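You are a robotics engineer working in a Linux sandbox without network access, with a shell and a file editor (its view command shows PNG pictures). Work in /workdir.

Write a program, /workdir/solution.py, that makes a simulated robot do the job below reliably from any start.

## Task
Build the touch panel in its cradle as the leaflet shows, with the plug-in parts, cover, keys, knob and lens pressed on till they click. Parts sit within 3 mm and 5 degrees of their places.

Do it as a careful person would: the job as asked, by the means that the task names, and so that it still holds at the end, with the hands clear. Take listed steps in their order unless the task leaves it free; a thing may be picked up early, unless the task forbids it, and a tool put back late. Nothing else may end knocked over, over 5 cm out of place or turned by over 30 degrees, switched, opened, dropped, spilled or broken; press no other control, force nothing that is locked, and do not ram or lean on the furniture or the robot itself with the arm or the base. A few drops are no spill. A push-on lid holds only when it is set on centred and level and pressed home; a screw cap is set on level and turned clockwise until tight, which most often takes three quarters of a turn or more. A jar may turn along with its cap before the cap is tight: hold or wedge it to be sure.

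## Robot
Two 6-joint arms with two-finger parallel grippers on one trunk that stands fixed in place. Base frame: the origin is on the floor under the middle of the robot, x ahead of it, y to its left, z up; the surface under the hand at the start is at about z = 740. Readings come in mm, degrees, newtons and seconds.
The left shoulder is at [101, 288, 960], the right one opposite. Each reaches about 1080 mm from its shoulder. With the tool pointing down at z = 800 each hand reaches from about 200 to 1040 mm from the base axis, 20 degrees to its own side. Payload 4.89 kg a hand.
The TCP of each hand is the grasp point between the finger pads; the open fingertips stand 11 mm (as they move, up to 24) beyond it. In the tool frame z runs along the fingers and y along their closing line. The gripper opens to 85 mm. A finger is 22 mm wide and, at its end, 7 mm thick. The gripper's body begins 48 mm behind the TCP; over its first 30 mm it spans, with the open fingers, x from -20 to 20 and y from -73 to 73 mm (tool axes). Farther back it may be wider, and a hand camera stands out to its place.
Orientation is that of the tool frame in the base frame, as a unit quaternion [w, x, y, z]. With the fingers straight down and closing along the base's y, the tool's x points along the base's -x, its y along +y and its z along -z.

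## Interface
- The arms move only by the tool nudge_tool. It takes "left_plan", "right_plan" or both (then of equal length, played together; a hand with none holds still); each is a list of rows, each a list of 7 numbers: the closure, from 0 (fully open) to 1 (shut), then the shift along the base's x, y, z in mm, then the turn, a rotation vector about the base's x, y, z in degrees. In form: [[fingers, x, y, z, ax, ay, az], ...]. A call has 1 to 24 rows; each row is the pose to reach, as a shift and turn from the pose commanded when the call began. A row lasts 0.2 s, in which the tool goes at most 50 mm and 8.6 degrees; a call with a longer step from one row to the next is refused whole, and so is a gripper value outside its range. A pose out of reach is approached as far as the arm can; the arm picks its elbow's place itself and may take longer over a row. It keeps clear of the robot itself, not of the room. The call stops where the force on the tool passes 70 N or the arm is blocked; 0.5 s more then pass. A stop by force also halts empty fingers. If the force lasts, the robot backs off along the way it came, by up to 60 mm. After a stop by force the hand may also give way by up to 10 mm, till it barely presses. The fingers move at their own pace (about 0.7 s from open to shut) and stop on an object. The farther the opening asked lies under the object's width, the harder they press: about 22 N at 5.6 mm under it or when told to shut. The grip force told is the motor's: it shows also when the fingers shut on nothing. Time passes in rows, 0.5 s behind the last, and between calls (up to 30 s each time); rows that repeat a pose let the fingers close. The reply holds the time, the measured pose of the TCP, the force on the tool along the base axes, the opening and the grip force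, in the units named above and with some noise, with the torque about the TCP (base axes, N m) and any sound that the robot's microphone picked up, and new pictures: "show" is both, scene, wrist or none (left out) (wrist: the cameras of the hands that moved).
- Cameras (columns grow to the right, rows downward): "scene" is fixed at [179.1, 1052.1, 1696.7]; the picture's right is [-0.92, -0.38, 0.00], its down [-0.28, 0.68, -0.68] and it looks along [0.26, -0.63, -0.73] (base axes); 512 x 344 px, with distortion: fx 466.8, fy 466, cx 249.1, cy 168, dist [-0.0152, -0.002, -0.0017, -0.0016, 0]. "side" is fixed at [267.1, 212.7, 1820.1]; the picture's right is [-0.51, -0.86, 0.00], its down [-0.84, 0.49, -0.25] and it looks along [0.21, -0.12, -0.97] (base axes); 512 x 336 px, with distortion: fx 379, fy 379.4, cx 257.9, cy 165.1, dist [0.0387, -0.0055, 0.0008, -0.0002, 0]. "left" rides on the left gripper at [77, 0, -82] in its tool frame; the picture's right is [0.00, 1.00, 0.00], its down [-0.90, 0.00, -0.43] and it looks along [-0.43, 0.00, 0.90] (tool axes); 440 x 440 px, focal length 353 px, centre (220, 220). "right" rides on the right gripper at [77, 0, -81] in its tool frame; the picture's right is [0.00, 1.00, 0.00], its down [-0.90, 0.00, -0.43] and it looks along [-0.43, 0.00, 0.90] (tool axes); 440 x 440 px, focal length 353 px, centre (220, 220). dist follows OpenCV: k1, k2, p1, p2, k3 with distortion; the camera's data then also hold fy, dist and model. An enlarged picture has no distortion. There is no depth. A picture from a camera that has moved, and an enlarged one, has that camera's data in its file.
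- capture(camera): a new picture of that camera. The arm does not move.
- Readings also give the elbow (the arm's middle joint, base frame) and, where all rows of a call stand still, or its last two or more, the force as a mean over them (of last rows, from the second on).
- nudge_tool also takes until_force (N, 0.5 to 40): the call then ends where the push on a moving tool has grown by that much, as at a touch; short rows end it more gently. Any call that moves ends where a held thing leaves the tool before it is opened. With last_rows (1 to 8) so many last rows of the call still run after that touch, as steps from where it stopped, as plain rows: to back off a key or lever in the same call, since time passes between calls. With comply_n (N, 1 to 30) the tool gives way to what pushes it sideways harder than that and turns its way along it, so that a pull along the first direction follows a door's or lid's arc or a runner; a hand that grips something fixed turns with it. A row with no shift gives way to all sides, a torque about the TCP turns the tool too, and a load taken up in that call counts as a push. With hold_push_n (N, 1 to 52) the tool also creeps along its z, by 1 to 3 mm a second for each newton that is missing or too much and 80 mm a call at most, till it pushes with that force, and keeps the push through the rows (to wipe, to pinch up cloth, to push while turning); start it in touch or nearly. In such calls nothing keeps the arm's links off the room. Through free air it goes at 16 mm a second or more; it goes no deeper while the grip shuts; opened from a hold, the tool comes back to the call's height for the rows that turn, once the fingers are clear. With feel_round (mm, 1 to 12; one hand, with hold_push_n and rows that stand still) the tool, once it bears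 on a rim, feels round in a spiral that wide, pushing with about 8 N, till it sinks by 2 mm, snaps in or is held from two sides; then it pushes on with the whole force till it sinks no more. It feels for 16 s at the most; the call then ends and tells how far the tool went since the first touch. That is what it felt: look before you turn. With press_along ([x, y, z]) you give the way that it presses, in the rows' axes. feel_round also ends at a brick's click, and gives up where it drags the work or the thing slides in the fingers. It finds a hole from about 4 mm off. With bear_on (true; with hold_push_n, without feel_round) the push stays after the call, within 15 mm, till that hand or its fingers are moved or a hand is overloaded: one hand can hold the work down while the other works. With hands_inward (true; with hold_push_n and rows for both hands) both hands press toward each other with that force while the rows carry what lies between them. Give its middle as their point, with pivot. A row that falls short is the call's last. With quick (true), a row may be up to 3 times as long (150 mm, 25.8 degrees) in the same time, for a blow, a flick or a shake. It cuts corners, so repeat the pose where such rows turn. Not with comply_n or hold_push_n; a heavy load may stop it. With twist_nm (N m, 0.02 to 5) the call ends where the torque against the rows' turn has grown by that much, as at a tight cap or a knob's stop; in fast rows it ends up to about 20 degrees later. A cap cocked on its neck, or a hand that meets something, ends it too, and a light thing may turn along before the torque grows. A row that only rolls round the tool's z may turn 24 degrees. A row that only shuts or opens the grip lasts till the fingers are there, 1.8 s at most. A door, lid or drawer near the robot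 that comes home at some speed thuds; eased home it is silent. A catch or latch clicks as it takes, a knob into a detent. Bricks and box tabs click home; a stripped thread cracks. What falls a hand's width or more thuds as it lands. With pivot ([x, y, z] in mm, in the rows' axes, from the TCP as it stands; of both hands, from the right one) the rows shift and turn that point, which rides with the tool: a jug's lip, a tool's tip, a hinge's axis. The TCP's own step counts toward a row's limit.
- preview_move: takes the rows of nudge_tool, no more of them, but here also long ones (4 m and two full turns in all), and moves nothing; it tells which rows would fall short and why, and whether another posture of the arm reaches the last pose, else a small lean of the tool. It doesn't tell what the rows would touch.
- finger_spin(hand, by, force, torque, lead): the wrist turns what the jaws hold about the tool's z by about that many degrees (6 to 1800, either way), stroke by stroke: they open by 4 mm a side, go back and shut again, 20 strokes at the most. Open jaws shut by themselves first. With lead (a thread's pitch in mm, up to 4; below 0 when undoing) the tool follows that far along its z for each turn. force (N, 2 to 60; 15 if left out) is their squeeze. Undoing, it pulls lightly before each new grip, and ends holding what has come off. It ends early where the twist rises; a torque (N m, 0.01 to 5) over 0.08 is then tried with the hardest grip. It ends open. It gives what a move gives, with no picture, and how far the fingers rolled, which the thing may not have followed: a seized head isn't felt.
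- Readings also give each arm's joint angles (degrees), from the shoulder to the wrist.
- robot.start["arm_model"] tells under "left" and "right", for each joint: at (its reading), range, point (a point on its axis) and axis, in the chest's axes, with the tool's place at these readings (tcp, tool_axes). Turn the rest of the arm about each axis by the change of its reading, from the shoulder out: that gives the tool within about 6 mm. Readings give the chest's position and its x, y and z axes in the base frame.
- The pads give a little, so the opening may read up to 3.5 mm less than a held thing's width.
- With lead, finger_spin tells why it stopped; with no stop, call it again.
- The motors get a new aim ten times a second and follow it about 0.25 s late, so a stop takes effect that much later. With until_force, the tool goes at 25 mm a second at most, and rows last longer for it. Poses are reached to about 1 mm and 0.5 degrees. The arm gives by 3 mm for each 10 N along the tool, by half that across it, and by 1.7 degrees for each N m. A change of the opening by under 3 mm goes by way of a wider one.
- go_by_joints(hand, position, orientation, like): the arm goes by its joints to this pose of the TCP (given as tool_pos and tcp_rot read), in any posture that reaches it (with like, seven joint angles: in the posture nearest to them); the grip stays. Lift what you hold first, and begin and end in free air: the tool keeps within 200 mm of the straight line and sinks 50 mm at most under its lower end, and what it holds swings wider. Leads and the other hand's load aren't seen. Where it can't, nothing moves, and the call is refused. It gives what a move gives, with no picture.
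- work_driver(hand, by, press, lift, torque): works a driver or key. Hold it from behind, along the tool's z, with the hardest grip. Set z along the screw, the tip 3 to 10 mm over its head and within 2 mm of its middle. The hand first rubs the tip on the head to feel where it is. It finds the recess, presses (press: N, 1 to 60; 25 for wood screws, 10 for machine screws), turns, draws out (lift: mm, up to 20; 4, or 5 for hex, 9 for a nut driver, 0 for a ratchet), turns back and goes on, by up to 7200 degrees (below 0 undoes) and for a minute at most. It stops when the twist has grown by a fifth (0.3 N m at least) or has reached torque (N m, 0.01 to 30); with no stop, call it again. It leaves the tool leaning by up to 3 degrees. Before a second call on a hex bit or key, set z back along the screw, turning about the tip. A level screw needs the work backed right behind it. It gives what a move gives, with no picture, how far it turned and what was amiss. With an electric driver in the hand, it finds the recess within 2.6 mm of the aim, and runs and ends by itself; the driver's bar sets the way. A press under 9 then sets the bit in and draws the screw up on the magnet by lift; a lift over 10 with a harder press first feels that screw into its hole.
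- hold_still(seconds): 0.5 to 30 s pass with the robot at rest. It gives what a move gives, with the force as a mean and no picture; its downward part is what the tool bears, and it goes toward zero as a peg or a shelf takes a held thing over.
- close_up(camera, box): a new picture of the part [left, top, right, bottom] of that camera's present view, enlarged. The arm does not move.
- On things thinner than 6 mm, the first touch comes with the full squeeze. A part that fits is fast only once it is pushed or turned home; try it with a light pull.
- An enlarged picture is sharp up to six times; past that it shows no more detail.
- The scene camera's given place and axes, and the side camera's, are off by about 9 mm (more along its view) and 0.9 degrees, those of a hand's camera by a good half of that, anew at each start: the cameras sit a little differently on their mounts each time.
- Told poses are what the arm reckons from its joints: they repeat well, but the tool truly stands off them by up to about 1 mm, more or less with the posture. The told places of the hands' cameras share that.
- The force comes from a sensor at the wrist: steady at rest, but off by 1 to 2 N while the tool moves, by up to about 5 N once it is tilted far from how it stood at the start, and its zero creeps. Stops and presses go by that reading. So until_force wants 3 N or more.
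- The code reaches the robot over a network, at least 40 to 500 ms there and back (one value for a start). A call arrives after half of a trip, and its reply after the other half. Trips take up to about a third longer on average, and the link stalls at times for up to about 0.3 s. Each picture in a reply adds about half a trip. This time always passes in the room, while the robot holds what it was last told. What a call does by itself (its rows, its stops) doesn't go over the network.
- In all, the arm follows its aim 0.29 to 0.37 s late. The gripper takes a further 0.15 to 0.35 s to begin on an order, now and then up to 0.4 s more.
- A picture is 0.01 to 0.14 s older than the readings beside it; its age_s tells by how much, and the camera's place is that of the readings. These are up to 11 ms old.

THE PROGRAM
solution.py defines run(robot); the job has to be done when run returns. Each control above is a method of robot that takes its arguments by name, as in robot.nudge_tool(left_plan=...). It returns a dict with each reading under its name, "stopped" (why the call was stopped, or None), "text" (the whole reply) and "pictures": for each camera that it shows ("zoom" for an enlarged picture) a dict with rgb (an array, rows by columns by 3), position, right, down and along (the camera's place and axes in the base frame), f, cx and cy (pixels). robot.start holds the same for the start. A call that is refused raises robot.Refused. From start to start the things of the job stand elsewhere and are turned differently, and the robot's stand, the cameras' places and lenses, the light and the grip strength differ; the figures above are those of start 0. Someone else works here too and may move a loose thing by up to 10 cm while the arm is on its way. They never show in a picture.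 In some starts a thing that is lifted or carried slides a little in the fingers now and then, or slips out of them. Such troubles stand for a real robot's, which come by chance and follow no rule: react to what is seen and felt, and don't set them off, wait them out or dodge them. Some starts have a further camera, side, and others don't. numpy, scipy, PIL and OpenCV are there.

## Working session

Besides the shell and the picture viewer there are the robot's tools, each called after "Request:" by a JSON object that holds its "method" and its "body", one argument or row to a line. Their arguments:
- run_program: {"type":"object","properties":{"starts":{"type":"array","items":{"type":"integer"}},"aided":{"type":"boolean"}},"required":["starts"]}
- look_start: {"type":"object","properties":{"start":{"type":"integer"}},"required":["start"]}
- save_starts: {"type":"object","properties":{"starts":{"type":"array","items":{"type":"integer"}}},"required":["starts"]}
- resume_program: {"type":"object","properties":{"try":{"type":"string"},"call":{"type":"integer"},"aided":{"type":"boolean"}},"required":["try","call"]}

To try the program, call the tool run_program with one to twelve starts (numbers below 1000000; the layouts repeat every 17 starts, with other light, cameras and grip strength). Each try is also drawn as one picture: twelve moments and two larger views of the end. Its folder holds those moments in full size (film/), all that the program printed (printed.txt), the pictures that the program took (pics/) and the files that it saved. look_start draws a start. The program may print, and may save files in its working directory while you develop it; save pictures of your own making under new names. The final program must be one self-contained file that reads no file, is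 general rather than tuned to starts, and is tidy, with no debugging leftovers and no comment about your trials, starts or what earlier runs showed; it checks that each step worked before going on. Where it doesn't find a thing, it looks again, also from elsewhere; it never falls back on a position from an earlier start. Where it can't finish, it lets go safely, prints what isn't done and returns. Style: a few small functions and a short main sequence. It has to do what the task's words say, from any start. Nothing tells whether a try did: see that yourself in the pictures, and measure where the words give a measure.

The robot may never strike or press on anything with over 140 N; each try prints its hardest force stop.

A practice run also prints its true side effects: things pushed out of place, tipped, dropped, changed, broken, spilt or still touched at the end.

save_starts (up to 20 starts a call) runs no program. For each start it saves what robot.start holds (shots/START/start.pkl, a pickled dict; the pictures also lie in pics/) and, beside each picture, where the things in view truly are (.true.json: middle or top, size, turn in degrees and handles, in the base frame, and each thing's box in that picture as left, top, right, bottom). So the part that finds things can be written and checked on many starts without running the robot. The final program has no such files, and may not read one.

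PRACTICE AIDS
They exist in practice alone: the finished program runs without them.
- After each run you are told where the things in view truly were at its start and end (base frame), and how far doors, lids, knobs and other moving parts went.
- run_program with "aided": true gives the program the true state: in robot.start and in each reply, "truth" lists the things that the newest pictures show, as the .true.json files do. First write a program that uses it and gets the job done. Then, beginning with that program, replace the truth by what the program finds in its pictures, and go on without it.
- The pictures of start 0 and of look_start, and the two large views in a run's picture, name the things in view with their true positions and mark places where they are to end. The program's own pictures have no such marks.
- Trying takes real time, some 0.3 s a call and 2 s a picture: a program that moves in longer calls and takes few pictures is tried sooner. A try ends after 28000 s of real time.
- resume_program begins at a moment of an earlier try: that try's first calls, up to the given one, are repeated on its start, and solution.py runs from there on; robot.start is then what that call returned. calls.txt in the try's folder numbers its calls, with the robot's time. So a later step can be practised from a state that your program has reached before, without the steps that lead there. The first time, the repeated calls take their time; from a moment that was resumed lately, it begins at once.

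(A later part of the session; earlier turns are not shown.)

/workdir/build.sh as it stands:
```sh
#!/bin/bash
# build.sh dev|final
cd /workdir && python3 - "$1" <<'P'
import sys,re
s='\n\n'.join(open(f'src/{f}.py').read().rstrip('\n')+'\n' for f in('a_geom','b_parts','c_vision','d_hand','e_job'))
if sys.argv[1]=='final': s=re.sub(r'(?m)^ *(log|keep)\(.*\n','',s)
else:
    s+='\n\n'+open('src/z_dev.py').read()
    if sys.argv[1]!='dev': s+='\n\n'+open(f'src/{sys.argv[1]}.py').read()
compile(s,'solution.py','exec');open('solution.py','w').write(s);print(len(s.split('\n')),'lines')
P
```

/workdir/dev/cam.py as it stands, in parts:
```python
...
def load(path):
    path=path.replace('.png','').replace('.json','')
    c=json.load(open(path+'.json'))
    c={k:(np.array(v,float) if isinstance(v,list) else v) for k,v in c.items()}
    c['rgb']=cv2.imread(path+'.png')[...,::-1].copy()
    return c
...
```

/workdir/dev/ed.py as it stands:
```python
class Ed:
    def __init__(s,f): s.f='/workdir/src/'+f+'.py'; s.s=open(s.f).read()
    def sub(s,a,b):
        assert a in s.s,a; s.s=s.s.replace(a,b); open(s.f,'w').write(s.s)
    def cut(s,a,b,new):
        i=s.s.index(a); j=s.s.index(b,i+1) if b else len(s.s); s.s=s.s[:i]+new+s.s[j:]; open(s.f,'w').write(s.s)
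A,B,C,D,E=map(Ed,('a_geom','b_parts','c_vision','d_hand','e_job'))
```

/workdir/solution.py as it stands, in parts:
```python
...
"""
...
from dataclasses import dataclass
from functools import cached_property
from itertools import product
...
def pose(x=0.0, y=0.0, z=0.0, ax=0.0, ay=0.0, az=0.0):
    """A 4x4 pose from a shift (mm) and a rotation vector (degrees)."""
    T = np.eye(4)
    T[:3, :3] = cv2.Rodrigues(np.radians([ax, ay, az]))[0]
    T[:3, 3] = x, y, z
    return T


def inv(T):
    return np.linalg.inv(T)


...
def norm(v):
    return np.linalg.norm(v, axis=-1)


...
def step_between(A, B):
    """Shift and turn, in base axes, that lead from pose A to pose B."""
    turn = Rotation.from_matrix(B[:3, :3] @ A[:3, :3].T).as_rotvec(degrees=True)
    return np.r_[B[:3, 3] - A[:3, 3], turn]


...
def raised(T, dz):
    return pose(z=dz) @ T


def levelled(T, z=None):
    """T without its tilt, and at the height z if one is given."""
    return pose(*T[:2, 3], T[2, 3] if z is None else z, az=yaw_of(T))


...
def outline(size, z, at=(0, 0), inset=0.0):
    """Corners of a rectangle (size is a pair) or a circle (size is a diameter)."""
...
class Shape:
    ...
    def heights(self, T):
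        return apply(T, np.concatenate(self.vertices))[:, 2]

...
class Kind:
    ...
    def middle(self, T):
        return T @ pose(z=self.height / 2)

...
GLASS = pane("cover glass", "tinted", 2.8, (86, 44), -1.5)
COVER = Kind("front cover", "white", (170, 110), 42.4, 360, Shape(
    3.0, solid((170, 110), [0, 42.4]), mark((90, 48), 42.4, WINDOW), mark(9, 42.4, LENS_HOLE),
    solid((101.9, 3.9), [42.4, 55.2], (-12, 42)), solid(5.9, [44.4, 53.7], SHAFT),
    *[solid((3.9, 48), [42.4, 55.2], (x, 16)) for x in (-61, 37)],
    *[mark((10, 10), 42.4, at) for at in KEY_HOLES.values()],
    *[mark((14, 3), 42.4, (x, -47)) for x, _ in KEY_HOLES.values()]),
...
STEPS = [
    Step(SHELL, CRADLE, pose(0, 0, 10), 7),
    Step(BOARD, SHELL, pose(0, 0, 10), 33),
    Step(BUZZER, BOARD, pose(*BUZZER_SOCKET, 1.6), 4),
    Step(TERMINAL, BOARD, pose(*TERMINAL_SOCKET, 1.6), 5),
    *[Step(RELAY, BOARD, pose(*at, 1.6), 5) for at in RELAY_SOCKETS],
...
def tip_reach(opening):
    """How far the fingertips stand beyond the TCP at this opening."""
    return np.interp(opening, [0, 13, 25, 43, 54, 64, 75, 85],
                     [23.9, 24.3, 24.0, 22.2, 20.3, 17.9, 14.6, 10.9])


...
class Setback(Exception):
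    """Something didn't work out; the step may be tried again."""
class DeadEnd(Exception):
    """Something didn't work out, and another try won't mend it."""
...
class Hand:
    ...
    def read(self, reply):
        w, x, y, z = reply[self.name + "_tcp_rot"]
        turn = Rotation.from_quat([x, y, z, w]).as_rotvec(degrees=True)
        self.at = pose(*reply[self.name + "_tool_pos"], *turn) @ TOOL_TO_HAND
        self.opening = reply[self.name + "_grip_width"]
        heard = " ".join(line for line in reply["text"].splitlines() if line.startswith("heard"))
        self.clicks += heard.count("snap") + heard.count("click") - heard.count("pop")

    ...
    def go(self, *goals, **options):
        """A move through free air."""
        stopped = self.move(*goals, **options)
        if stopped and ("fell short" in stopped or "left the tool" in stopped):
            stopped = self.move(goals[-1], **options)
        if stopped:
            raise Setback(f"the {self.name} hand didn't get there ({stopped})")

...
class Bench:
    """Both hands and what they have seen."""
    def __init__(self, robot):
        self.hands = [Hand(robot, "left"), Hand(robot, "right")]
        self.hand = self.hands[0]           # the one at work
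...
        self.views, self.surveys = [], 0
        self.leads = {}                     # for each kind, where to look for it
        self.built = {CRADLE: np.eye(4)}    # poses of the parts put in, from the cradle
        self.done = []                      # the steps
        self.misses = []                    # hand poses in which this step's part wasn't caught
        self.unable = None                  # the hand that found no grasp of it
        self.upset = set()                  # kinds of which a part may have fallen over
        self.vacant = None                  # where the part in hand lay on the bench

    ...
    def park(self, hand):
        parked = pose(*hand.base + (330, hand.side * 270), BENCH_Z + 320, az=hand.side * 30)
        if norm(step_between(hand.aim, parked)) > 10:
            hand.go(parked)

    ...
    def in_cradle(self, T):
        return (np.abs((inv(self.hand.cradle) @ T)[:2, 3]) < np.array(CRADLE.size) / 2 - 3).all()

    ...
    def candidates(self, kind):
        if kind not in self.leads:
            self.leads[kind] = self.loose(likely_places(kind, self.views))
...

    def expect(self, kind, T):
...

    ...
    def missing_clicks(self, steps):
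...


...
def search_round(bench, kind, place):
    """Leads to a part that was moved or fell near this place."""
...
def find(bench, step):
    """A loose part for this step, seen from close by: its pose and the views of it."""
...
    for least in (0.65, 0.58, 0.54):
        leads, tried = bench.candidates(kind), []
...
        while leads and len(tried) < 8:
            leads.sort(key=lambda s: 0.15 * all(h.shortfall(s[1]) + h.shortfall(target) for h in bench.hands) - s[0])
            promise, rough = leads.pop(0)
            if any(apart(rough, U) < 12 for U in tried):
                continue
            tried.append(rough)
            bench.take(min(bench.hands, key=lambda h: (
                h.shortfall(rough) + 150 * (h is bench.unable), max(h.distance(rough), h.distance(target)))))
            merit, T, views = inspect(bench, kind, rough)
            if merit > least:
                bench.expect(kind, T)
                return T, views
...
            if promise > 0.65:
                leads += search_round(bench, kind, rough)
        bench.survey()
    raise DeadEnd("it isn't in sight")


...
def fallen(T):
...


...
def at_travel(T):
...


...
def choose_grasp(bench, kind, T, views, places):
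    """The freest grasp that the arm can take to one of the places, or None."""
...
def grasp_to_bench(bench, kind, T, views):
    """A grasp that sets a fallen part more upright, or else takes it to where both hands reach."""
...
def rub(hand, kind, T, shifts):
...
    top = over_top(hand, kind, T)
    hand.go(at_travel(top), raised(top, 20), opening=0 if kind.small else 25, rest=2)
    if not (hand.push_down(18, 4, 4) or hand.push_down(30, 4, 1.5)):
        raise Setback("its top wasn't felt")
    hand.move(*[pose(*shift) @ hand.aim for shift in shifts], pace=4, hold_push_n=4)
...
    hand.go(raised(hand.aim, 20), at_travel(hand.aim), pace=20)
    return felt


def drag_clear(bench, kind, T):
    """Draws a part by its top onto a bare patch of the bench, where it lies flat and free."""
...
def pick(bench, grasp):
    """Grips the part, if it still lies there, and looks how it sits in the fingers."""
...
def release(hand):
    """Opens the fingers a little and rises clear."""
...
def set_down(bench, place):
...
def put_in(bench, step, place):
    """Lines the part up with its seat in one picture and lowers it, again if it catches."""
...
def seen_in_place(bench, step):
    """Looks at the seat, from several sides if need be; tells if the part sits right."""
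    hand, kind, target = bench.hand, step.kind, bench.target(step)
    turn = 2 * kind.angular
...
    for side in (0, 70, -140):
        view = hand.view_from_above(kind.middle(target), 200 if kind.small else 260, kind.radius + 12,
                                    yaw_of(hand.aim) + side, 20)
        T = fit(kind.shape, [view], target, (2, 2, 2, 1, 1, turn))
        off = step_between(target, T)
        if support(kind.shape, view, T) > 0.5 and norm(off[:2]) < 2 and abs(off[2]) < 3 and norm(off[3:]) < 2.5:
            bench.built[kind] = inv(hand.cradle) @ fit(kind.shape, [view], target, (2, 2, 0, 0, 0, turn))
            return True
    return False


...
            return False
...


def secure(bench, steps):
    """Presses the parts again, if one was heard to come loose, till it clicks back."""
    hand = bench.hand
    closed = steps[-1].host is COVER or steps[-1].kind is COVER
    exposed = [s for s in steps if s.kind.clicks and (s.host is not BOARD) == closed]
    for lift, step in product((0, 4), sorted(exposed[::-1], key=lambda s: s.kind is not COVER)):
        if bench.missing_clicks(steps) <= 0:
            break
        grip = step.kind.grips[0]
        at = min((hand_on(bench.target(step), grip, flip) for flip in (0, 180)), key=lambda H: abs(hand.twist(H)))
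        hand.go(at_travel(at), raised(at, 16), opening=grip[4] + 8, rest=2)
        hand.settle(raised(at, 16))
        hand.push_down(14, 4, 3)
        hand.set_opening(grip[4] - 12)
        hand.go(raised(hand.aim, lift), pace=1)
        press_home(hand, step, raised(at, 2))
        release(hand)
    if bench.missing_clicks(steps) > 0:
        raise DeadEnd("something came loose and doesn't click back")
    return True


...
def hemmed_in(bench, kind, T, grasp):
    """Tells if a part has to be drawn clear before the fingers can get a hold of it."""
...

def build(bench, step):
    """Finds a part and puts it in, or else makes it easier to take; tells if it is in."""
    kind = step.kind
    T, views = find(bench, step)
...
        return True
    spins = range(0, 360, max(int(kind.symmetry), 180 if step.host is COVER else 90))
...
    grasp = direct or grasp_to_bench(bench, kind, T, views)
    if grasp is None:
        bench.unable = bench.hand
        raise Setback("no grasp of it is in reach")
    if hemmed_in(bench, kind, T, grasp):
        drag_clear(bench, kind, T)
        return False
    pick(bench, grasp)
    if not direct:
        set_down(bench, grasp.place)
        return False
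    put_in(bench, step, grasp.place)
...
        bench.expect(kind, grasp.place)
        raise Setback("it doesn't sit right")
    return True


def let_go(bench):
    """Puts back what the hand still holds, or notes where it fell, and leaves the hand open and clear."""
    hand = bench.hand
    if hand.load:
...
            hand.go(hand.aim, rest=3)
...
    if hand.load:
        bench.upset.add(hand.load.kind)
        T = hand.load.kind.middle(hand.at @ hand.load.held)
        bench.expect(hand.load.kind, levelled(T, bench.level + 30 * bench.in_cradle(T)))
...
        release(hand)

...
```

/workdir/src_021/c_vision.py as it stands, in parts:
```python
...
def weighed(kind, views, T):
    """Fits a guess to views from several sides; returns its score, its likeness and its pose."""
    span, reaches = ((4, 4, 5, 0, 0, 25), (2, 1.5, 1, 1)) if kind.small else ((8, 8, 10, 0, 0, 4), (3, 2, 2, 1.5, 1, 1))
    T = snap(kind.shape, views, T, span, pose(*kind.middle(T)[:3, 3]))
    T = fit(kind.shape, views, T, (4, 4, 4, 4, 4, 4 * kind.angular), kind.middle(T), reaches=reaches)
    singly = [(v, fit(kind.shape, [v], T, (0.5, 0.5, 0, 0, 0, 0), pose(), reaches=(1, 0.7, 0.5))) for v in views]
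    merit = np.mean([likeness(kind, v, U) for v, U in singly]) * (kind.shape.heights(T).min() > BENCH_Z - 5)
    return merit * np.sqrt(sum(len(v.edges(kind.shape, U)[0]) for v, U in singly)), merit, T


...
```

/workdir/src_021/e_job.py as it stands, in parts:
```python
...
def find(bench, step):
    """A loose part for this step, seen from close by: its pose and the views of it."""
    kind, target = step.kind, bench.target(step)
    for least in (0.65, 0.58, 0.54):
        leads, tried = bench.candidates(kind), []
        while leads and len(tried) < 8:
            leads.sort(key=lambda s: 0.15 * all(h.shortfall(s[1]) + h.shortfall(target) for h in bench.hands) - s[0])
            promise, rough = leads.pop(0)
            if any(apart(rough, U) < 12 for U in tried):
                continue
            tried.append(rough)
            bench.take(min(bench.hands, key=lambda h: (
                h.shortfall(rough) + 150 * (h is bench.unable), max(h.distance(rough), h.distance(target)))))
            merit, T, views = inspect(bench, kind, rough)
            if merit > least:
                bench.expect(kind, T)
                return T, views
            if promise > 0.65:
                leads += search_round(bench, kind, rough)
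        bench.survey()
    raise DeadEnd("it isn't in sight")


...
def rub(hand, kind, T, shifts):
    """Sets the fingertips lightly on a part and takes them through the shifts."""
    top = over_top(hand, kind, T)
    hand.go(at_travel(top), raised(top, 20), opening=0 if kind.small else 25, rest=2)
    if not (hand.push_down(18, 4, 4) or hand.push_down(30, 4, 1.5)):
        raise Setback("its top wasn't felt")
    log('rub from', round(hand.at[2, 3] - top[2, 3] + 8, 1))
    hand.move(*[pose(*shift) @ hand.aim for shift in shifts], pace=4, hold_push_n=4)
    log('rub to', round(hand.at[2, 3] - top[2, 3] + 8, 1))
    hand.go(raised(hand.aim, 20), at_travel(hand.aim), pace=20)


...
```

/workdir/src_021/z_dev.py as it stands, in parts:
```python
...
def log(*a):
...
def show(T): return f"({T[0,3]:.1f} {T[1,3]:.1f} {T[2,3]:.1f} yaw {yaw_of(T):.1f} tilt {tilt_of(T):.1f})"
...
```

```bash
cd /workdir && diff -rq src src_021; grep -h "rub from\|rub to" runs/021_*/printed.txt | awk '{printf "%s %s %s; ", $3,$4,$5}'; echo; python3 - <<'P'
exec(open('/workdir/dev/ed.py').read())
# doubtful sightings are looked at again
E.sub('''    kind, target = step.kind, bench.target(step)
    for least in (0.65, 0.58, 0.54):
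        leads, tried = bench.candidates(kind), []
''','''    kind, target, doubtful = step.kind, bench.target(step), []
    for least in (0.65, 0.58, 0.54):
        leads, tried = bench.candidates(kind), []
        leads += doubtful
''')
E.sub('''            if promise > 0.65:
                leads += search_round(bench, kind, rough)
''','''            if merit > 0.5:
                doubtful.append((merit, T))
            if promise > 0.65:
                leads += search_round(bench, kind, rough)
''')
E.sub('''    """Sets the fingertips lightly on a part and takes them through the shifts."""''',
'''    """Takes the fingertips lightly over a part's top, through the shifts; returns the height felt."""''')
E.sub('''    hand.go(raised(hand.aim, 20), at_travel(hand.aim), pace=20)
''','''    felt = hand.at[2, 3] - tip_reach(hand.opening)
    hand.go(raised(hand.aim, 20), at_travel(hand.aim), pace=20)
    return felt
''')
E.sub('''    turn = 2 * kind.angular
    for side in (0, 70, -140):''','''    turn = 2 * kind.angular
    bench.built[kind] = inv(hand.cradle) @ target
    for side in (0, 70, -140):''')
E.sub('''def secure(bench, steps):''','''def sits_right(bench, step):
    """Checks a part in its seat. The glass has low guides: a small spiral drops it in where it rides on one."""
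    if step.kind is GLASS:
        target = bench.target(step)
        spiral = np.concatenate([outline(d, 0)[::2] for d in (7.5, 3.5, 1.5)])
        if abs(rub(bench.hand, GLASS, target, spiral) - GLASS.shape.heights(target).max()) > 1.8:
            return False
    return seen_in_place(bench, step) or step.kind.clicks


def secure(bench, steps):''')
E.cut('def build(bench, step):',None,'''def build(bench, step):
    """Finds a part and puts it in, or else makes it easier to take; tells if it is in."""
    kind = step.kind
    T, views = find(bench, step)
    target = bench.target(step)
    if not kind.clicks and norm(step_between(T, target)[:3]) < 4 and sits_right(bench, step):
        return True
    spins = range(0, 360, max(int(kind.symmetry), 180 if step.host is COVER else 90))
    direct = choose_grasp(bench, kind, T, views, [target @ pose(az=a) for a in spins if not fallen(T)])
    grasp = direct or grasp_to_bench(bench, kind, T, views)
    if grasp is None:
        bench.unable = bench.hand
        raise Setback("no grasp of it is in reach")
    if hemmed_in(bench, kind, T, grasp):
        drag_clear(bench, kind, T)
        return False
    pick(bench, grasp)
    if not direct:
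        set_down(bench, grasp.place)
        return False
    put_in(bench, step, grasp.place)
    if not sits_right(bench, step):
        bench.expect(kind, grasp.place)
        raise Setback("it doesn't sit right")
    return True


def let_go(bench):
    """Puts back what the hand still holds, or notes where it fell, and leaves the hand open and clear."""
    hand = bench.hand
    if hand.load:
        with suppress(*bench.mishaps):
            hand.go(hand.aim, rest=3)
            return set_down(bench, bench.vacant)
    if hand.load:
        log('LOST', hand.load.kind.name, show(hand.at @ hand.load.held), hand.opening)
        bench.upset.add(hand.load.kind)
        T = hand.load.kind.middle(hand.at @ hand.load.held)
        bench.expect(hand.load.kind, levelled(T, bench.level + 30 * bench.in_cradle(T)))
    with suppress(*bench.mishaps):
        release(hand)


def persist(bench, action, *arguments):
    """Repeats an action till it tells that it is done."""
    reason = "it can't be brought in reach"
    for _ in range(10):
        try:
            if action(bench, *arguments):
                return
        except bench.mishaps as mishap:
            log('SETBACK', mishap)
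            reason = mishap
            let_go(bench)
    raise DeadEnd(reason)


def run(robot):
    bench = Bench(robot)
    try:
        persist(bench, find_cradle)
        for step in STEPS:
            log('=====', step.kind.name)
            bench.misses, bench.unable = [], None
            persist(bench, build, step)
            persist(bench, secure, bench.done + [step])
            bench.done.append(step)
        print("The touch panel is built.")
    except DeadEnd as reason:
        left = [step.kind.name for step in STEPS[len(bench.done):]]
        print(f"Stopped at the {left[0]}: {reason}. Not done: {', '.join(left)}.")
    log('RESULT', len(STEPS) - len(bench.done), bench.missing_clicks(bench.done))
    for hand in bench.hands:
        with suppress(*bench.mishaps):
            bench.park(hand)
''')
E.sub('''        self.hand = self.hands[0]           # the one at work
''','''        self.hand = self.hands[0]           # the one at work
        self.mishaps = Setback, robot.Refused
''')
A.sub('from dataclasses import dataclass\n','from contextlib import suppress\nfrom dataclasses import dataclass\n')
P
./build.sh final && awk 'length>118{print FILENAME": "FNR": "length}' solution.py; python3 -m pyflakes solution.py 2>&1 | head
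```

```text
rub from -5.6; rub to -13.7; rub from -0.0; rub to -0.1; rub from 0.3; rub to -0.1; rub from -4.2; rub to -10.0; rub from 0.0; rub to -0.4; rub from -0.0; rub to -0.2; rub from -0.1; rub to -0.2; rub from -0.3; rub to -0.4; rub from 0.4; rub to 0.3; rub from -0.0; rub to -0.2; rub from -3.0; rub to -9.3; rub from -0.2; rub to -0.3; rub from -0.0; rub to -0.2; rub from -3.1; rub to -9.0; rub from -0.0; rub to -0.2; rub from -0.2; rub to -0.3; rub from -3.6; rub to -9.4; rub from 0.0; rub to -0.4; 
1453 lines
solution.py: 619: 120
python3.13: No module named pyflakes
```

```bash
cd /workdir && python3 - <<'P'
exec(open('/workdir/dev/ed.py').read())
C.sub('''    span, reaches = ((4, 4, 5, 0, 0, 25), (2, 1.5, 1, 1)) if kind.small else ((8, 8, 10, 0, 0, 4), (3, 2, 2, 1.5, 1, 1))
''','''    span = (4, 4, 5, 0, 0, 25) if kind.small else (8, 8, 10, 0, 0, 4)
    reaches = (2, 1.5, 1, 1) if kind.small else (3, 2, 2, 1.5, 1, 1)
''')
P
./build.sh dev && rm -rf src_022 && cp -r src src_022
```

```text
1518 lines
```

Request:
{"method": "run_program", "body": {
  "starts": [102,103,104,105,106,107,108,109,110,111,112,113]
}}

```text
start 102: the program ran to its end; ended at 1156 s after 647 calls; force stops 0; side effects: none; picture: runs/022_start102/film.png
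truly, at the start (base frame, mm): back shell middle [631.0, 322.0, 761.0], turned -94.0 degrees; circuit board middle [440.0, 458.0, 747.0], turned -168.0 degrees; spacer middle [660.0, 137.0, 751.0], turned -57.0 degrees; spacer middle [408.0, 201.0, 751.0], turned 101.0 degrees; spacer middle [526.0, 268.0, 751.0], turned 121.0 degrees; spacer middle [351.0, 250.0, 751.0], turned 116.0 degrees; display carrier middle [503.0, -107.0, 746.0], turned 89.0 degrees; display module middle [672.0, 490.0, 748.0], turned -12.0 degrees; cover glass middle [565.0, -329.0, 748.0], turned 32.0 degrees; relay middle [333.0, 429.0, 748.0], turned 86.0 degrees; relay middle [454.0, 268.0, 748.0], turned 173.0 degrees; terminal block middle [342.0, -185.0, 748.0], turned 98.0 degrees; buzzer middle [508.0, 331.0, 747.0], turned -95.0 degrees; front cover middle [644.0, -150.0, 768.0], turned -89.0 degrees; green key cap middle [404.0, 47.0, 748.0], turned -8.0 degrees; yellow key cap middle [475.0, -225.0, 748.0], turned -93.0 degrees
truly, at the end (base frame, mm): back shell middle [560.0, 100.0, 771.0], turned -90.0 degrees; circuit board middle [561.0, 100.0, 767.0], turned -90.0 degrees; spacer middle [602.0, 28.0, 773.0], turned -57.0 degrees; spacer middle [519.0, 27.0, 773.0], turned 87.0 degrees; spacer middle [602.0, 172.0, 773.0], turned 136.0 degrees; spacer middle [518.0, 172.0, 773.0], turned -167.0 degrees; display carrier middle [560.0, 100.0, 790.0], turned -90.0 degrees; display module middle [575.0, 112.0, 790.0], turned -90.0 degrees; cover glass middle [575.0, 112.0, 795.0], turned 90.0 degrees; relay middle [542.0, 144.0, 770.0], turned -90.0 degrees; relay middle [580.0, 144.0, 770.0], turned 90.0 degrees; buzzer middle [580.0, 54.0, 769.0], turned -110.0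 degrees; front cover middle [560.0, 100.0, 786.0], turned -90.0 degrees; green key cap middle [527.0, 154.0, 804.0], turned -90.0 degrees; yellow key cap middle [527.0, 124.0, 804.0], turned 0.0 degrees; blue key cap middle [527.0, 94.0, 804.0], turned -90.0 degrees
7
[638 1138s] settled [ 0.12 -0.42 15.22 -0.04 -0.49  0.28]
[639 1141s] down 5 [-0.28 -0.02  7.32 -0.04 -0.49  0.28] 0
[640 1144s]    >> heard: snap
[640 1144s] down 8 [-0.38 -0.02  0.32  0.04 -0.41  0.28] 1
[646 1151s] CHECK knob [-0.46 -0.12 -0.56 -0.21  0.13  0.  ] 0.94 0.94
The touch panel is built.
[646 1151s] RESULT 0 0
[647 1156s] real 1190 cpu 162
==============================================================================================================================================================================================================================================================================================================================================================================================================================================================================================================================================================================================================================================================================================================================================================================================================================================================================================================================================================================================================================================================================================================================================================================================================================================================================================================================================================================================================================================================================================================================================================================================================================================================================================================================================================================================================================================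======================================================================================================================================================================================================================================================================================================================================
[646] RESULT 0 0
[647] real 1190 cpu 162

start 103: the program ran to its end; ended at 977 s after 640 calls; force stops 0; side effects: none; picture: runs/022_start103/film.png
truly, at the start (base frame, mm): back shell middle [703.0, 249.0, 761.0], turned -113.0 degrees; circuit board middle [515.0, 222.0, 747.0], turned -83.0 degrees; spacer middle [590.0, -242.0, 751.0], turned -37.0 degrees; spacer middle [455.0, 13.0, 751.0], turned -98.0 degrees; spacer middle [722.0, 96.0, 751.0], turned -63.0 degrees; spacer middle [469.0, 71.0, 751.0], turned -177.0 degrees; display carrier middle [431.0, -438.0, 746.0], turned 87.0 degrees; display module middle [641.0, 405.0, 751.0], turned -5.0 degrees; cover glass middle [726.0, -398.0, 746.0], turned -5.0 degrees; relay middle [604.0, 125.0, 748.0], turned -6.0 degrees; relay middle [409.0, 184.0, 748.0], turned 122.0 degrees; terminal block middle [541.0, -253.0, 748.0], turned 174.0 degrees; buzzer middle [480.0, -320.0, 747.0], turned 96.0 degrees; front cover middle [689.0, -222.0, 768.0], turned -79.0 degrees; green key cap middle [415.0, 37.0, 748.0], turned -179.0 degrees; yellow key cap middle [500.0, -171.0, 748.0], turned 85.0 degrees
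truly, at the end (base frame, mm): back shell middle [610.0, 0.0, 771.0], turned -90.0 degrees; circuit board middle [610.0, 0.0, 767.0], turned -90.0 degrees; spacer middle [653.0, -71.0, 773.0], turned -36.0 degrees; spacer middle [568.0, 72.0, 773.0], turned -98.0 degrees; spacer middle [652.0, 73.0, 773.0], turned -159.0 degrees; display carrier middle [610.0, 1.0, 790.0], turned -90.0 degrees; display module middle [624.0, 12.0, 790.0], turned -90.0 degrees; cover glass middle [625.0, 13.0, 795.0], turned 90.0 degrees; relay middle [591.0, 44.0, 770.0], turned 91.0 degrees; relay middle [629.0, 44.0, 770.0], turned 91.0 degrees; terminal block middle [592.0, -46.0, 770.0], turned -90.0 degrees; buzzer middle [630.0, -46.0, 769.0], turned -174.0 degrees; front cover middle [610.0, 0.0, 786.0], turned -90.0 degrees; green key cap middle [577.0, 54.0, 804.0], turned -179.0 degrees; yellow key cap middle [577.0, 24.0, 804.0], turned 91.0 degrees; blue key cap middle [577.0, -6.0, 804.0], turned 0.0 degrees
0.   -0.   -0.  ] 0.2 9
[632 964s] settled [-0.03  0.17 15.92 -0.02 -0.22 -0.13]
[633 968s]    >> heard: snap
[633 968s] down 5 [-0.13 -0.13  0.32 -0.1   0.02 -0.13] 1
[639 973s] CHECK knob [ 0.15  0.56 -0.49  0.14 -0.02  0.  ] 0.93 0.93
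The touch panel is built.
[639 973s] RESULT 0 0
[640 977s] real 1101 cpu 133
====================================================================================================================================================================================================================================================================================================================================================================================================================================================================================================================================================================================================================================================================================================================================================================================================================================================================================================================================================================================================================================================================================================================================================================================================================================================================================================================================================================================================================================================================================================================================================================================================================================================================================================================================================================================================================================================================================================================================================================================================================================================================================================================================================================================
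[75] SETBACK it doesn't lie there any more
[639] RESULT 0 0
[640] real 1101 cpu 133

start 104: the program ran to its end; ended at 1092 s after 656 calls; force stops 0; side effects: none; picture: runs/022_start104/film.png
truly, at the start (base frame, mm): back shell middle [759.0, 278.0, 761.0], turned 92.0 degrees; circuit board middle [585.0, 271.0, 747.0], turned 79.0 degrees; spacer middle [581.0, 406.0, 751.0], turned 9.0 degrees; spacer middle [674.0, 190.0, 751.0], turned 166.0 degrees; spacer middle [787.0, 22.0, 751.0], turned 98.0 degrees; spacer middle [572.0, 126.0, 751.0], turned -64.0 degrees; display carrier middle [582.0, -224.0, 746.0], turned -95.0 degrees; display module middle [727.0, 447.0, 751.0], turned -6.0 degrees; cover glass middle [689.0, -348.0, 749.0], turned -1.0 degrees; relay middle [734.0, -80.0, 748.0], turned 173.0 degrees; relay middle [620.0, -91.0, 748.0], turned 14.0 degrees; terminal block middle [774.0, -60.0, 748.0], turned 124.0 degrees; buzzer middle [543.0, -14.0, 747.0], turned -134.0 degrees; front cover middle [731.0, -209.0, 768.0], turned -97.0 degrees; green key cap middle [477.0, 8.0, 748.0], turned 130.0 degrees; yellow key cap middle [441.0, -245.0, 748.0], turned 119.0 degrees
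truly, at the end (base frame, mm): back shell middle [660.0, 50.0, 771.0], turned 90.0 degrees; circuit board middle [661.0, 50.0, 767.0], turned -90.0 degrees; spacer middle [703.0, -22.0, 773.0], turned 24.0 degrees; spacer middle [619.0, 122.0, 773.0], turned -133.0 degrees; spacer middle [619.0, -22.0, 773.0], turned 98.0 degrees; spacer middle [703.0, 122.0, 773.0], turned -78.0 degrees; display carrier middle [661.0, 50.0, 790.0], turned -90.0 degrees; display module middle [674.0, 62.0, 790.0], turned -90.0 degrees; cover glass middle [674.0, 62.0, 795.0], turned 90.0 degrees; relay middle [642.0, 94.0, 770.0], turned -90.0 degrees; relay middle [680.0, 94.0, 770.0], turned -90.0 degrees; terminal block middle [641.0, 4.0, 770.0], turned -90.0 degrees; buzzer middle [679.0, 4.0, 769.0], turned -164.0 degrees; front cover middle [660.0, 50.0, 786.0], turned -90.0 degrees; green key cap middle [628.0, 104.0, 804.0], turned 90.0 degrees; yellow key cap middle [628.0, 74.0, 804.0], turned -90.0 degrees
44 1071s] host [ 0.63  0.41 -0.01 -0.    0.   -0.  ] 0.37 12
[648 1076s] settled [ 0.11 -0.09 15.19  0.21 -0.1   0.24]
[649 1081s]    >> heard: snap
[649 1081s] down 5 [ 0.21 -0.09  0.09  0.21 -0.1   0.24] 1
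[655 1087s] CHECK knob [ 0.85 -0.01 -0.79 -0.19  0.19  0.  ] 0.93 0.93
The touch panel is built.
[655 1087s] RESULT 0 0
[656 1092s] real 1170 cpu 135
====================================================================================================================================================================================================================================================================================================================================================================================================================================================================================================================================================================================================================================================================================================================================================================================================================================================================================================================================================================================================================================================================================================================================================================================================================================================================================================================================================================================================================================================================================================================================================================================================================================================================================================================================================================================================================================================================================================================================================================================================================================================================================================================================================================================
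[655] RESULT 0 0
[656] real 1170 cpu 135

start 105: the program ran to its end; ended at 1273 s after 696 calls; force stops 0; side effects: none; picture: runs/022_start105/film.png
truly, at the start (base frame, mm): back shell middle [603.0, 231.0, 761.0], turned -102.0 degrees; circuit board middle [444.0, 253.0, 747.0], turned -87.0 degrees; spacer middle [637.0, 22.0, 751.0], turned -20.0 degrees; spacer middle [397.0, 24.0, 751.0], turned -1.0 degrees; spacer middle [372.0, 76.0, 751.0], turned 146.0 degrees; spacer middle [278.0, -239.0, 751.0], turned 146.0 degrees; display carrier middle [435.0, -236.0, 746.0], turned -95.0 degrees; display module middle [549.0, 433.0, 748.0], turned 0.0 degrees; cover glass middle [478.0, -437.0, 746.0], turned -12.0 degrees; relay middle [450.0, 447.0, 748.0], turned 51.0 degrees; relay middle [361.0, -44.0, 748.0], turned -118.0 degrees; terminal block middle [297.0, 66.0, 748.0], turned -120.0 degrees; buzzer middle [377.0, -126.0, 747.0], turned -135.0 degrees; front cover middle [578.0, -247.0, 768.0], turned 81.0 degrees; green key cap middle [687.0, -451.0, 748.0], turned 127.0 degrees; yellow key cap middle [330.0, -395.0, 748.0], turned -91.0 degrees
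truly, at the end (base frame, mm): back shell middle [510.0, 0.0, 771.0], turned -90.0 degrees; circuit board middle [510.0, -1.0, 767.0], turned -90.0 degrees; spacer middle [552.0, 72.0, 773.0], turned -22.0 degrees; spacer middle [468.0, 72.0, 773.0], turned -1.0 degrees; spacer middle [468.0, -72.0, 773.0], turned 130.0 degrees; spacer middle [552.0, -72.0, 773.0], turned 147.0 degrees; display carrier middle [510.0, -1.0, 790.0], turned -90.0 degrees; display module middle [524.0, 11.0, 790.0], turned -90.0 degrees; cover glass middle [525.0, 11.0, 795.0], turned 90.0 degrees; relay middle [491.0, 43.0, 770.0], turned 90.0 degrees; relay middle [529.0, 43.0, 770.0], turned -90.0 degrees; terminal block middle [491.0, -47.0, 770.0], turned -90.0 degrees; buzzer middle [529.0, -47.0, 769.0], turned -120.0 degrees; front cover middle [510.0, 0.0, 786.0], turned -90.0 degrees; yellow key cap middle [477.0, 24.0, 804.0], turned 90.0 degrees; blue key cap middle [477.0, -6.0, 804.0], turned 90.0 degrees
  -0.  ] 0.6 20
[688 1257s] settled [ 0.22 -0.26 15.48  0.13 -0.09 -0.2 ]
[689 1262s]    >> heard: snap
[689 1262s] down 5 [ 0.12 -0.26  0.28  0.13 -0.09 -0.2 ] 1
[695 1268s] CHECK knob [ 0.17  0.54 -0.52  0.15  0.02 -0.  ] 0.97 0.97
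The touch panel is built.
[695 1268s] RESULT 0 0
[696 1273s] real 1246 cpu 150
====================================================================================================================================================================================================================================================================================================================================================================================================================================================================================================================================================================================================================================================================================================================================================================================================================================================================================================================================================================================================================================================================================================================================================================================================================================================================================================================================================================================================================================================================================================================================================================================================================================================================================================================================================================================================================================================================================================================================================================================================================================================================================================================================================================================
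[440] SETBACK the fingers didn't close on it
[695] RESULT 0 0
[696] real 1246 cpu 150

start 106: the program ran to its end; ended at 911 s after 632 calls; force stops 0; side effects: none; picture: runs/022_start106/film.png
truly, at the start (base frame, mm): back shell middle [573.0, 318.0, 761.0], turned -90.0 degrees; circuit board middle [401.0, 355.0, 747.0], turned -109.0 degrees; spacer middle [568.0, 2.0, 751.0], turned -78.0 degrees; spacer middle [622.0, 42.0, 751.0], turned -130.0 degrees; spacer middle [468.0, 241.0, 751.0], turned -75.0 degrees; spacer middle [581.0, 43.0, 751.0], turned -31.0 degrees; display carrier middle [380.0, -135.0, 746.0], turned -90.0 degrees; display module middle [613.0, 475.0, 743.0], turned -21.0 degrees; cover glass middle [546.0, -308.0, 748.0], turned 1.0 degrees; relay middle [325.0, 215.0, 748.0], turned -28.0 degrees; relay middle [295.0, 137.0, 748.0], turned 51.0 degrees; terminal block middle [251.0, 120.0, 748.0], turned -132.0 degrees; buzzer middle [573.0, 93.0, 747.0], turned 160.0 degrees; front cover middle [508.0, -157.0, 768.0], turned -96.0 degrees; green key cap middle [213.0, -32.0, 748.0], turned 41.0 degrees; yellow key cap middle [314.0, -26.0, 748.0], turned -56.0 degrees
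truly, at the end (base frame, mm): back shell middle [460.0, 100.0, 771.0], turned -90.0 degrees; circuit board middle [460.0, 99.0, 767.0], turned -90.0 degrees; spacer middle [418.0, 172.0, 773.0], turned -31.0 degrees; spacer middle [503.0, 28.0, 773.0], turned -114.0 degrees; spacer middle [418.0, 27.0, 773.0], turned -15.0 degrees; spacer middle [502.0, 172.0, 773.0], turned -1.0 degrees; display carrier middle [461.0, 100.0, 790.0], turned -90.0 degrees; display module middle [474.0, 112.0, 790.0], turned -90.0 degrees; cover glass middle [475.0, 112.0, 795.0], turned 90.0 degrees; relay middle [479.0, 143.0, 770.0], turned -90.0 degrees; relay middle [441.0, 143.0, 770.0], turned 90.0 degrees; terminal block middle [441.0, 53.0, 770.0], turned -90.0 degrees; buzzer middle [479.0, 53.0, 769.0], turned 145.0 degrees; front cover middle [460.0, 100.0, 786.0], turned -90.0 degrees; green key cap middle [427.0, 154.0, 804.0], turned 90.0 degrees; yellow key cap middle [427.0, 124.0, 804.0], turned -90.0 degrees
.83)]
[620 893s] host [-0.14  0.51 -0.   -0.   -0.    0.  ] 0.9 28
[624 897s] settled [-0.09 -0.51 14.95 -0.3   0.09 -0.17]
[625 901s]    >> heard: snap
[625 901s] down 5 [-0.09  0.19  0.15 -0.14  0.25 -0.17] 1
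[631 907s] CHECK knob [-0.07 -0.39 -0.91 -0.25 -0.18 -0.  ] 0.95 0.95
The touch panel is built.
[631 907s] RESULT 0 0
[632 911s] real 1067 cpu 130
====================================================================================================================================================================================================================================================================================================================================================================================================================================================================================================================================================================================================================================================================================================================================================================================================================================================================================================================================================================================================================================================================================================================================================================================================================================================================================================================================================================================================================================================================================================================================================================================================================================================================================================================================================================================================================================================================================================================================================================================================================================================================================================================================================================================
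[631] RESULT 0 0
[632] real 1067 cpu 130

start 107: the program ran to its end; ended at 744 s after 347 calls; force stops 0; side effects: none; picture: runs/022_start107/film.png
truly, at the start (base frame, mm): back shell middle [760.0, 283.0, 761.0], turned -95.0 degrees; circuit board middle [630.0, 285.0, 747.0], turned -90.0 degrees; spacer middle [538.0, 121.0, 751.0], turned -84.0 degrees; spacer middle [496.0, 212.0, 751.0], turned 27.0 degrees; spacer middle [507.0, 345.0, 751.0], turned 147.0 degrees; spacer middle [668.0, -311.0, 751.0], turned 130.0 degrees; display carrier middle [616.0, -159.0, 746.0], turned -91.0 degrees; display module middle [747.0, 443.0, 751.0], turned -6.0 degrees; cover glass middle [745.0, -388.0, 747.0], turned 24.0 degrees; relay middle [474.0, -103.0, 748.0], turned 117.0 degrees; relay middle [531.0, 44.0, 748.0], turned 95.0 degrees; terminal block middle [838.0, 153.0, 748.0], turned -148.0 degrees; buzzer middle [535.0, 218.0, 747.0], turned 144.0 degrees; front cover middle [846.0, -251.0, 768.0], turned -178.0 degrees; green key cap middle [543.0, 169.0, 748.0], turned -173.0 degrees; yellow key cap middle [507.0, -305.0, 748.0], turned -103.0 degrees
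truly, at the end (base frame, mm): back shell middle [710.0, 50.0, 771.0], turned -90.0 degrees; circuit board middle [710.0, 50.0, 767.0], turned -90.0 degrees; spacer middle [538.0, 121.0, 751.0], turned -84.0 degrees; spacer middle [496.0, 212.0, 751.0], turned 27.0 degrees; spacer middle [507.0, 345.0, 751.0], turned 147.0 degrees; spacer middle [668.0, -311.0, 751.0], turned 130.0 degrees; display carrier middle [616.0, -159.0, 746.0], turned -91.0 degrees; display module middle [747.0, 443.0, 751.0], turned -6.0 degrees; cover glass middle [745.0, -388.0, 747.0], turned 24.0 degrees; relay middle [474.0, -103.0, 748.0], turned 117.0 degrees; relay middle [531.0, 44.0, 748.0], turned 95.0 degrees; terminal block middle [692.0, 73.0, 772.0], turned 10.0 degrees; buzzer middle [729.0, 4.0, 769.0], turned 144.0 degrees; front cover middle [846.0, -251.0, 768.0], turned -178.0 degrees; green key cap middle [543.0, 169.0, 748.0], turned -173.0 degrees; yellow key cap middle [507.0, -305.0, 748.0], turned -103.0 degrees
 spacer, spacer, spacer, display carrier, display module, cover glass, front cover, green key cap, yellow key cap, blue key cap, red key cap, lens, knob.
[346 742s] RESULT 17 0
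[347 744s] real 1029 cpu 227
====================================================================================================================================================================================================================================================================================================================================================================================================================================================================================================================================================================================================================================================================================================================================================================================================================================================================================================================================================================================================================================================================================================================================================================================================================================================================================================================================================================================================================================================================================================================================================================================================================================================================================================================================================================================================================================================================================================================================================================================================================================================================================================================================================================================
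[75] SETBACK it doesn't lie there any more
[167] SETBACK it slipped in the fingers
[168] LOST terminal block (713.9 27.3 809.5 yaw -70.9 tilt 0.2) 0.0
[346] RESULT 17 0
[347] real 1029 cpu 227

start 108: the program ran to its end; ended at 1414 s after 857 calls; force stops 0; side effects: none; picture: runs/022_start108/film.png
truly, at the start (base frame, mm): back shell middle [723.0, 272.0, 761.0], turned -86.0 degrees; circuit board middle [558.0, 285.0, 747.0], turned -111.0 degrees; spacer middle [428.0, -35.0, 751.0], turned 85.0 degrees; spacer middle [506.0, 135.0, 751.0], turned 76.0 degrees; spacer middle [486.0, -75.0, 751.0], turned -28.0 degrees; spacer middle [731.0, -69.0, 751.0], turned -131.0 degrees; display carrier middle [530.0, -185.0, 746.0], turned -90.0 degrees; display module middle [643.0, 452.0, 751.0], turned 9.0 degrees; cover glass middle [605.0, -379.0, 747.0], turned 10.0 degrees; relay middle [455.0, 80.0, 748.0], turned 56.0 degrees; relay middle [464.0, 419.0, 748.0], turned -138.0 degrees; terminal block middle [442.0, 156.0, 748.0], turned 170.0 degrees; buzzer middle [417.0, 26.0, 747.0], turned 27.0 degrees; front cover middle [670.0, -185.0, 768.0], turned -90.0 degrees; green key cap middle [513.0, -322.0, 748.0], turned -85.0 degrees; yellow key cap middle [392.0, -279.0, 748.0], turned -166.0 degrees
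truly, at the end (base frame, mm): back shell middle [610.0, 51.0, 771.0], turned -90.0 degrees; circuit board middle [611.0, 50.0, 767.0], turned -90.0 degrees; spacer middle [569.0, -21.0, 773.0], turned 23.0 degrees; spacer middle [653.0, 123.0, 773.0], turned 76.0 degrees; spacer middle [568.0, 123.0, 773.0], turned -14.0 degrees; spacer middle [652.0, -21.0, 773.0], turned -176.0 degrees; display carrier middle [611.0, 50.0, 790.0], turned -90.0 degrees; display module middle [624.0, 62.0, 790.0], turned -90.0 degrees; cover glass middle [624.0, 62.0, 795.0], turned 90.0 degrees; relay middle [630.0, 94.0, 770.0], turned -90.0 degrees; relay middle [592.0, 94.0, 770.0], turned -90.0 degrees; terminal block middle [592.0, 4.0, 770.0], turned 90.0 degrees; buzzer middle [630.0, 4.0, 769.0], turned 102.0 degrees; front cover middle [610.0, 51.0, 786.0], turned -90.0 degrees; green key cap middle [577.0, 105.0, 804.0], turned 0.0 degrees; yellow key cap middle [577.0, 75.0, 804.0], turned 180.0 degrees
====================================================================================================================================================================================================================================================================================================================================================================================================================================================================================================================================================================================================================================================================================================================================================================================================================================================================================================================================================================================================================================================================================================================================================================================================================================================================================================================================================================================================================================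====================================================================================================================================================================================================================================================================================================================================================================================================================================================================================================================================================================================================================================================================================================================================
[75] SETBACK it doesn't lie there any more
[433] SETBACK it slipped in the fingers
[434] LOST display carrier (530.9 -185.8 818.3 yaw -90.9 tilt 0.0) 2.0
[498] SETBACK it slipped in the fingers
[499] LOST display module (626.5 122.3 817.8 yaw -74.8 tilt 0.4) 42.5
[749] SETBACK it slipped in the fingers
[750] LOST red key cap (677.4 -159.6 825.2 yaw 78.7 tilt 0.2) 3.2
[856] RESULT 0 0
[857] real 1442 cpu 241

start 109: the program ran to its end; ended at 1431 s after 727 calls; force stops 0; side effects: none; picture: runs/022_start109/film.png
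truly, at the start (base frame, mm): back shell middle [615.0, 361.0, 761.0], turned -93.0 degrees; circuit board middle [474.0, 373.0, 747.0], turned 84.0 degrees; spacer middle [392.0, 80.0, 751.0], turned 139.0 degrees; spacer middle [683.0, 160.0, 751.0], turned -88.0 degrees; spacer middle [450.0, -244.0, 751.0], turned -100.0 degrees; spacer middle [704.0, -56.0, 751.0], turned -129.0 degrees; display carrier middle [476.0, -132.0, 746.0], turned -87.0 degrees; display module middle [591.0, 505.0, 751.0], turned 1.0 degrees; cover glass middle [612.0, -308.0, 749.0], turned -1.0 degrees; relay middle [443.0, 530.0, 748.0], turned 165.0 degrees; relay middle [582.0, 236.0, 748.0], turned -9.0 degrees; terminal block middle [344.0, 272.0, 748.0], turned 114.0 degrees; buzzer middle [681.0, 114.0, 747.0], turned -33.0 degrees; front cover middle [620.0, -135.0, 768.0], turned -90.0 degrees; green key cap middle [390.0, -6.0, 748.0], turned -31.0 degrees; yellow key cap middle [545.0, -18.0, 748.0], turned -83.0 degrees
truly, at the end (base frame, mm): back shell middle [560.0, 100.0, 771.0], turned -90.0 degrees; circuit board middle [560.0, 100.0, 767.0], turned -90.0 degrees; spacer middle [602.0, 28.0, 773.0], turned -175.0 degrees; spacer middle [602.0, 172.0, 773.0], turned -116.0 degrees; spacer middle [518.0, 172.0, 773.0], turned -69.0 degrees; display carrier middle [560.0, 100.0, 790.0], turned -90.0 degrees; display module middle [574.0, 112.0, 790.0], turned -90.0 degrees; cover glass middle [575.0, 112.0, 795.0], turned 90.0 degrees; relay middle [579.0, 144.0, 770.0], turned -90.0 degrees; terminal block middle [541.0, 54.0, 770.0], turned -91.0 degrees; buzzer middle [579.0, 54.0, 769.0], turned 42.0 degrees; front cover middle [560.0, 100.0, 786.0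], turned -90.0 degrees; green key cap middle [527.0, 154.0, 804.0], turned -90.0 degrees; yellow key cap middle [527.0, 124.0, 804.0], turned 0.0 degrees; blue key cap middle [527.0, 94.0, 804.0], turned 90.0 degrees; red key cap middle [527.0, 64.0, 804.0], turned -90.0 degrees
720 1418s] down 5 [ 0.27 -0.09  0.4  -0.19  0.04  0.32] 1
[726 1426s] CHECK knob [ 0.06 -0.44  0.03 -0.09  0.06 -0.  ] 0.95 0.95
The touch panel is built.
[726 1426s] RESULT 0 0
[727 1431s] real 1302 cpu 152
=======================================================================================================================================================================================================================================================================================================================================================================================================================================================================================================================================================================================================================================================================================================================================================================================================================================================================================================================================================================================================================================================================================================================================================================================================================================================================================================================================================================================================================================================================================================================================================================================================================================================================================================================================================================================================================================================================================================================================================================================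=============================================================================================================================================================================================
[186] SETBACK it doesn't lie there any more
[560] SETBACK something is in the way of the fingers
[572] SETBACK something is in the way of the fingers
[726] RESULT 0 0
[727] real 1302 cpu 152

start 110: the program ran to its end; ended at 1358 s after 708 calls; force stops 0; side effects: none; picture: runs/022_start110/film.png
truly, at the start (base frame, mm): back shell middle [627.0, 366.0, 761.0], turned -89.0 degrees; circuit board middle [470.0, 487.0, 747.0], turned -54.0 degrees; spacer middle [370.0, -44.0, 751.0], turned 108.0 degrees; spacer middle [741.0, 220.0, 751.0], turned 139.0 degrees; spacer middle [478.0, 145.0, 751.0], turned 8.0 degrees; spacer middle [762.0, 123.0, 751.0], turned 145.0 degrees; display carrier middle [551.0, -98.0, 746.0], turned -78.0 degrees; display module middle [658.0, 598.0, 743.0], turned -10.0 degrees; cover glass middle [569.0, -254.0, 747.0], turned -17.0 degrees; relay middle [447.0, 140.0, 748.0], turned 79.0 degrees; relay middle [401.0, 232.0, 748.0], turned -128.0 degrees; terminal block middle [603.0, 18.0, 748.0], turned 173.0 degrees; buzzer middle [499.0, 99.0, 747.0], turned 75.0 degrees; front cover middle [712.0, -92.0, 768.0], turned -100.0 degrees; green key cap middle [453.0, 73.0, 748.0], turned -162.0 degrees; yellow key cap middle [478.0, -255.0, 748.0], turned -148.0 degrees
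truly, at the end (base frame, mm): back shell middle [610.0, 150.0, 771.0], turned -90.0 degrees; circuit board middle [610.0, 149.0, 767.0], turned -90.0 degrees; spacer middle [568.0, 221.0, 773.0], turned 110.0 degrees; spacer middle [651.0, 221.0, 773.0], turned 139.0 degrees; spacer middle [652.0, 77.0, 773.0], turned 23.0 degrees; spacer middle [568.0, 78.0, 773.0], turned 147.0 degrees; display carrier middle [609.0, 149.0, 790.0], turned -90.0 degrees; display module middle [624.0, 162.0, 790.0], turned -90.0 degrees; cover glass middle [623.0, 161.0, 795.0], turned 90.0 degrees; relay middle [591.0, 193.0, 770.0], turned 90.0 degrees; relay middle [629.0, 193.0, 770.0], turned -89.0 degrees; terminal block middle [591.0, 103.0, 770.0], turned 91.0 degrees; buzzer middle [629.0, 103.0, 769.0], turned 45.0 degrees; front cover middle [610.0, 150.0, 786.0], turned -90.0 degrees; green key cap middle [577.0, 204.0, 804.0], turned -180.0 degrees; yellow key cap middle [577.0, 174.0, 804.0], turned -90.0 degrees
  -0.    0.  ] 0.37 11
[700 1340s] settled [ 0.03 -0.35 16.25  0.02  0.1   0.08]
[701 1345s]    >> heard: snap
[701 1345s] down 5 [0.23 0.35 0.55 0.02 0.26 0.08] 1
[707 1352s] CHECK knob [ 0.11 -0.08 -0.59 -0.28  0.31  0.  ] 0.93 0.93
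The touch panel is built.
[707 1352s] RESULT 0 0
[708 1358s] real 1302 cpu 165
====================================================================================================================================================================================================================================================================================================================================================================================================================================================================================================================================================================================================================================================================================================================================================================================================================================================================================================================================================================================================================================================================================================================================================================================================================================================================================================================================================================================================================================================================================================================================================================================================================================================================================================================================================================================================================================================================================================================================================================================================================================================================================================================================================================================
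[187] SETBACK it doesn't lie there any more
[707] RESULT 0 0
[708] real 1302 cpu 165

start 111: the program ran to its end; ended at 1111 s after 655 calls; force stops 0; side effects: none; picture: runs/022_start111/film.png
truly, at the start (base frame, mm): back shell middle [672.0, 389.0, 761.0], turned -94.0 degrees; circuit board middle [537.0, 387.0, 747.0], turned -88.0 degrees; spacer middle [408.0, 284.0, 751.0], turned 148.0 degrees; spacer middle [412.0, 179.0, 751.0], turned 146.0 degrees; spacer middle [591.0, -33.0, 751.0], turned -19.0 degrees; spacer middle [461.0, 179.0, 751.0], turned -119.0 degrees; display carrier middle [518.0, -89.0, 746.0], turned -91.0 degrees; display module middle [681.0, 553.0, 751.0], turned -3.0 degrees; cover glass middle [715.0, -280.0, 746.0], turned 11.0 degrees; relay middle [453.0, 329.0, 748.0], turned -75.0 degrees; relay middle [489.0, 139.0, 748.0], turned -168.0 degrees; terminal block middle [393.0, 346.0, 748.0], turned 171.0 degrees; buzzer middle [560.0, -276.0, 747.0], turned -176.0 degrees; front cover middle [689.0, -74.0, 768.0], turned -94.0 degrees; green key cap middle [552.0, -318.0, 748.0], turned 82.0 degrees; yellow key cap middle [579.0, -217.0, 748.0], turned 103.0 degrees
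truly, at the end (base frame, mm): back shell middle [610.0, 150.0, 771.0], turned -90.0 degrees; circuit board middle [610.0, 150.0, 767.0], turned -90.0 degrees; spacer middle [652.0, 78.0, 773.0], turned -167.0 degrees; spacer middle [568.0, 77.0, 773.0], turned -155.0 degrees; spacer middle [652.0, 222.0, 773.0], turned 12.0 degrees; spacer middle [568.0, 222.0, 773.0], turned -113.0 degrees; display carrier middle [610.0, 150.0, 790.0], turned -90.0 degrees; display module middle [624.0, 162.0, 790.0], turned -90.0 degrees; cover glass middle [624.0, 162.0, 795.0], turned 90.0 degrees; relay middle [629.0, 194.0, 770.0], turned -90.0 degrees; relay middle [591.0, 194.0, 770.0], turned 90.0 degrees; terminal block middle [591.0, 104.0, 770.0], turned 90.0 degrees; buzzer middle [629.0, 104.0, 769.0], turned -175.0 degrees; front cover middle [610.0, 150.0, 786.0], turned -90.0 degrees; green key cap middle [577.0, 204.0, 804.0], turned -180.0 degrees; yellow key cap middle [577.0, 174.0, 804.0], turned 90.0 degrees
44 1091s] host [ 0.17  0.61 -0.    0.    0.   -0.  ] 0.77 27
[647 1095s] settled [-0.23 -0.23 15.51  0.04 -0.22  0.05]
[648 1100s]    >> heard: snap
[648 1100s] down 5 [-0.03  0.27  0.31  0.04 -0.05  0.05] 1
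[654 1107s] CHECK knob [ 0.46  0.12 -0.82 -0.2  -0.12 -0.  ] 0.96 0.94
The touch panel is built.
[654 1107s] RESULT 0 0
[655 1111s] real 1169 cpu 148
====================================================================================================================================================================================================================================================================================================================================================================================================================================================================================================================================================================================================================================================================================================================================================================================================================================================================================================================================================================================================================================================================================================================================================================================================================================================================================================================================================================================================================================================================================================================================================================================================================================================================================================================================================================================================================================================================================================================================================================================================================================================================================================================================================================================
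[654] RESULT 0 0
[655] real 1169 cpu 148

start 112: the program ran to its end; ended at 1092 s after 638 calls; force stops 0; side effects: none; picture: runs/022_start112/film.png
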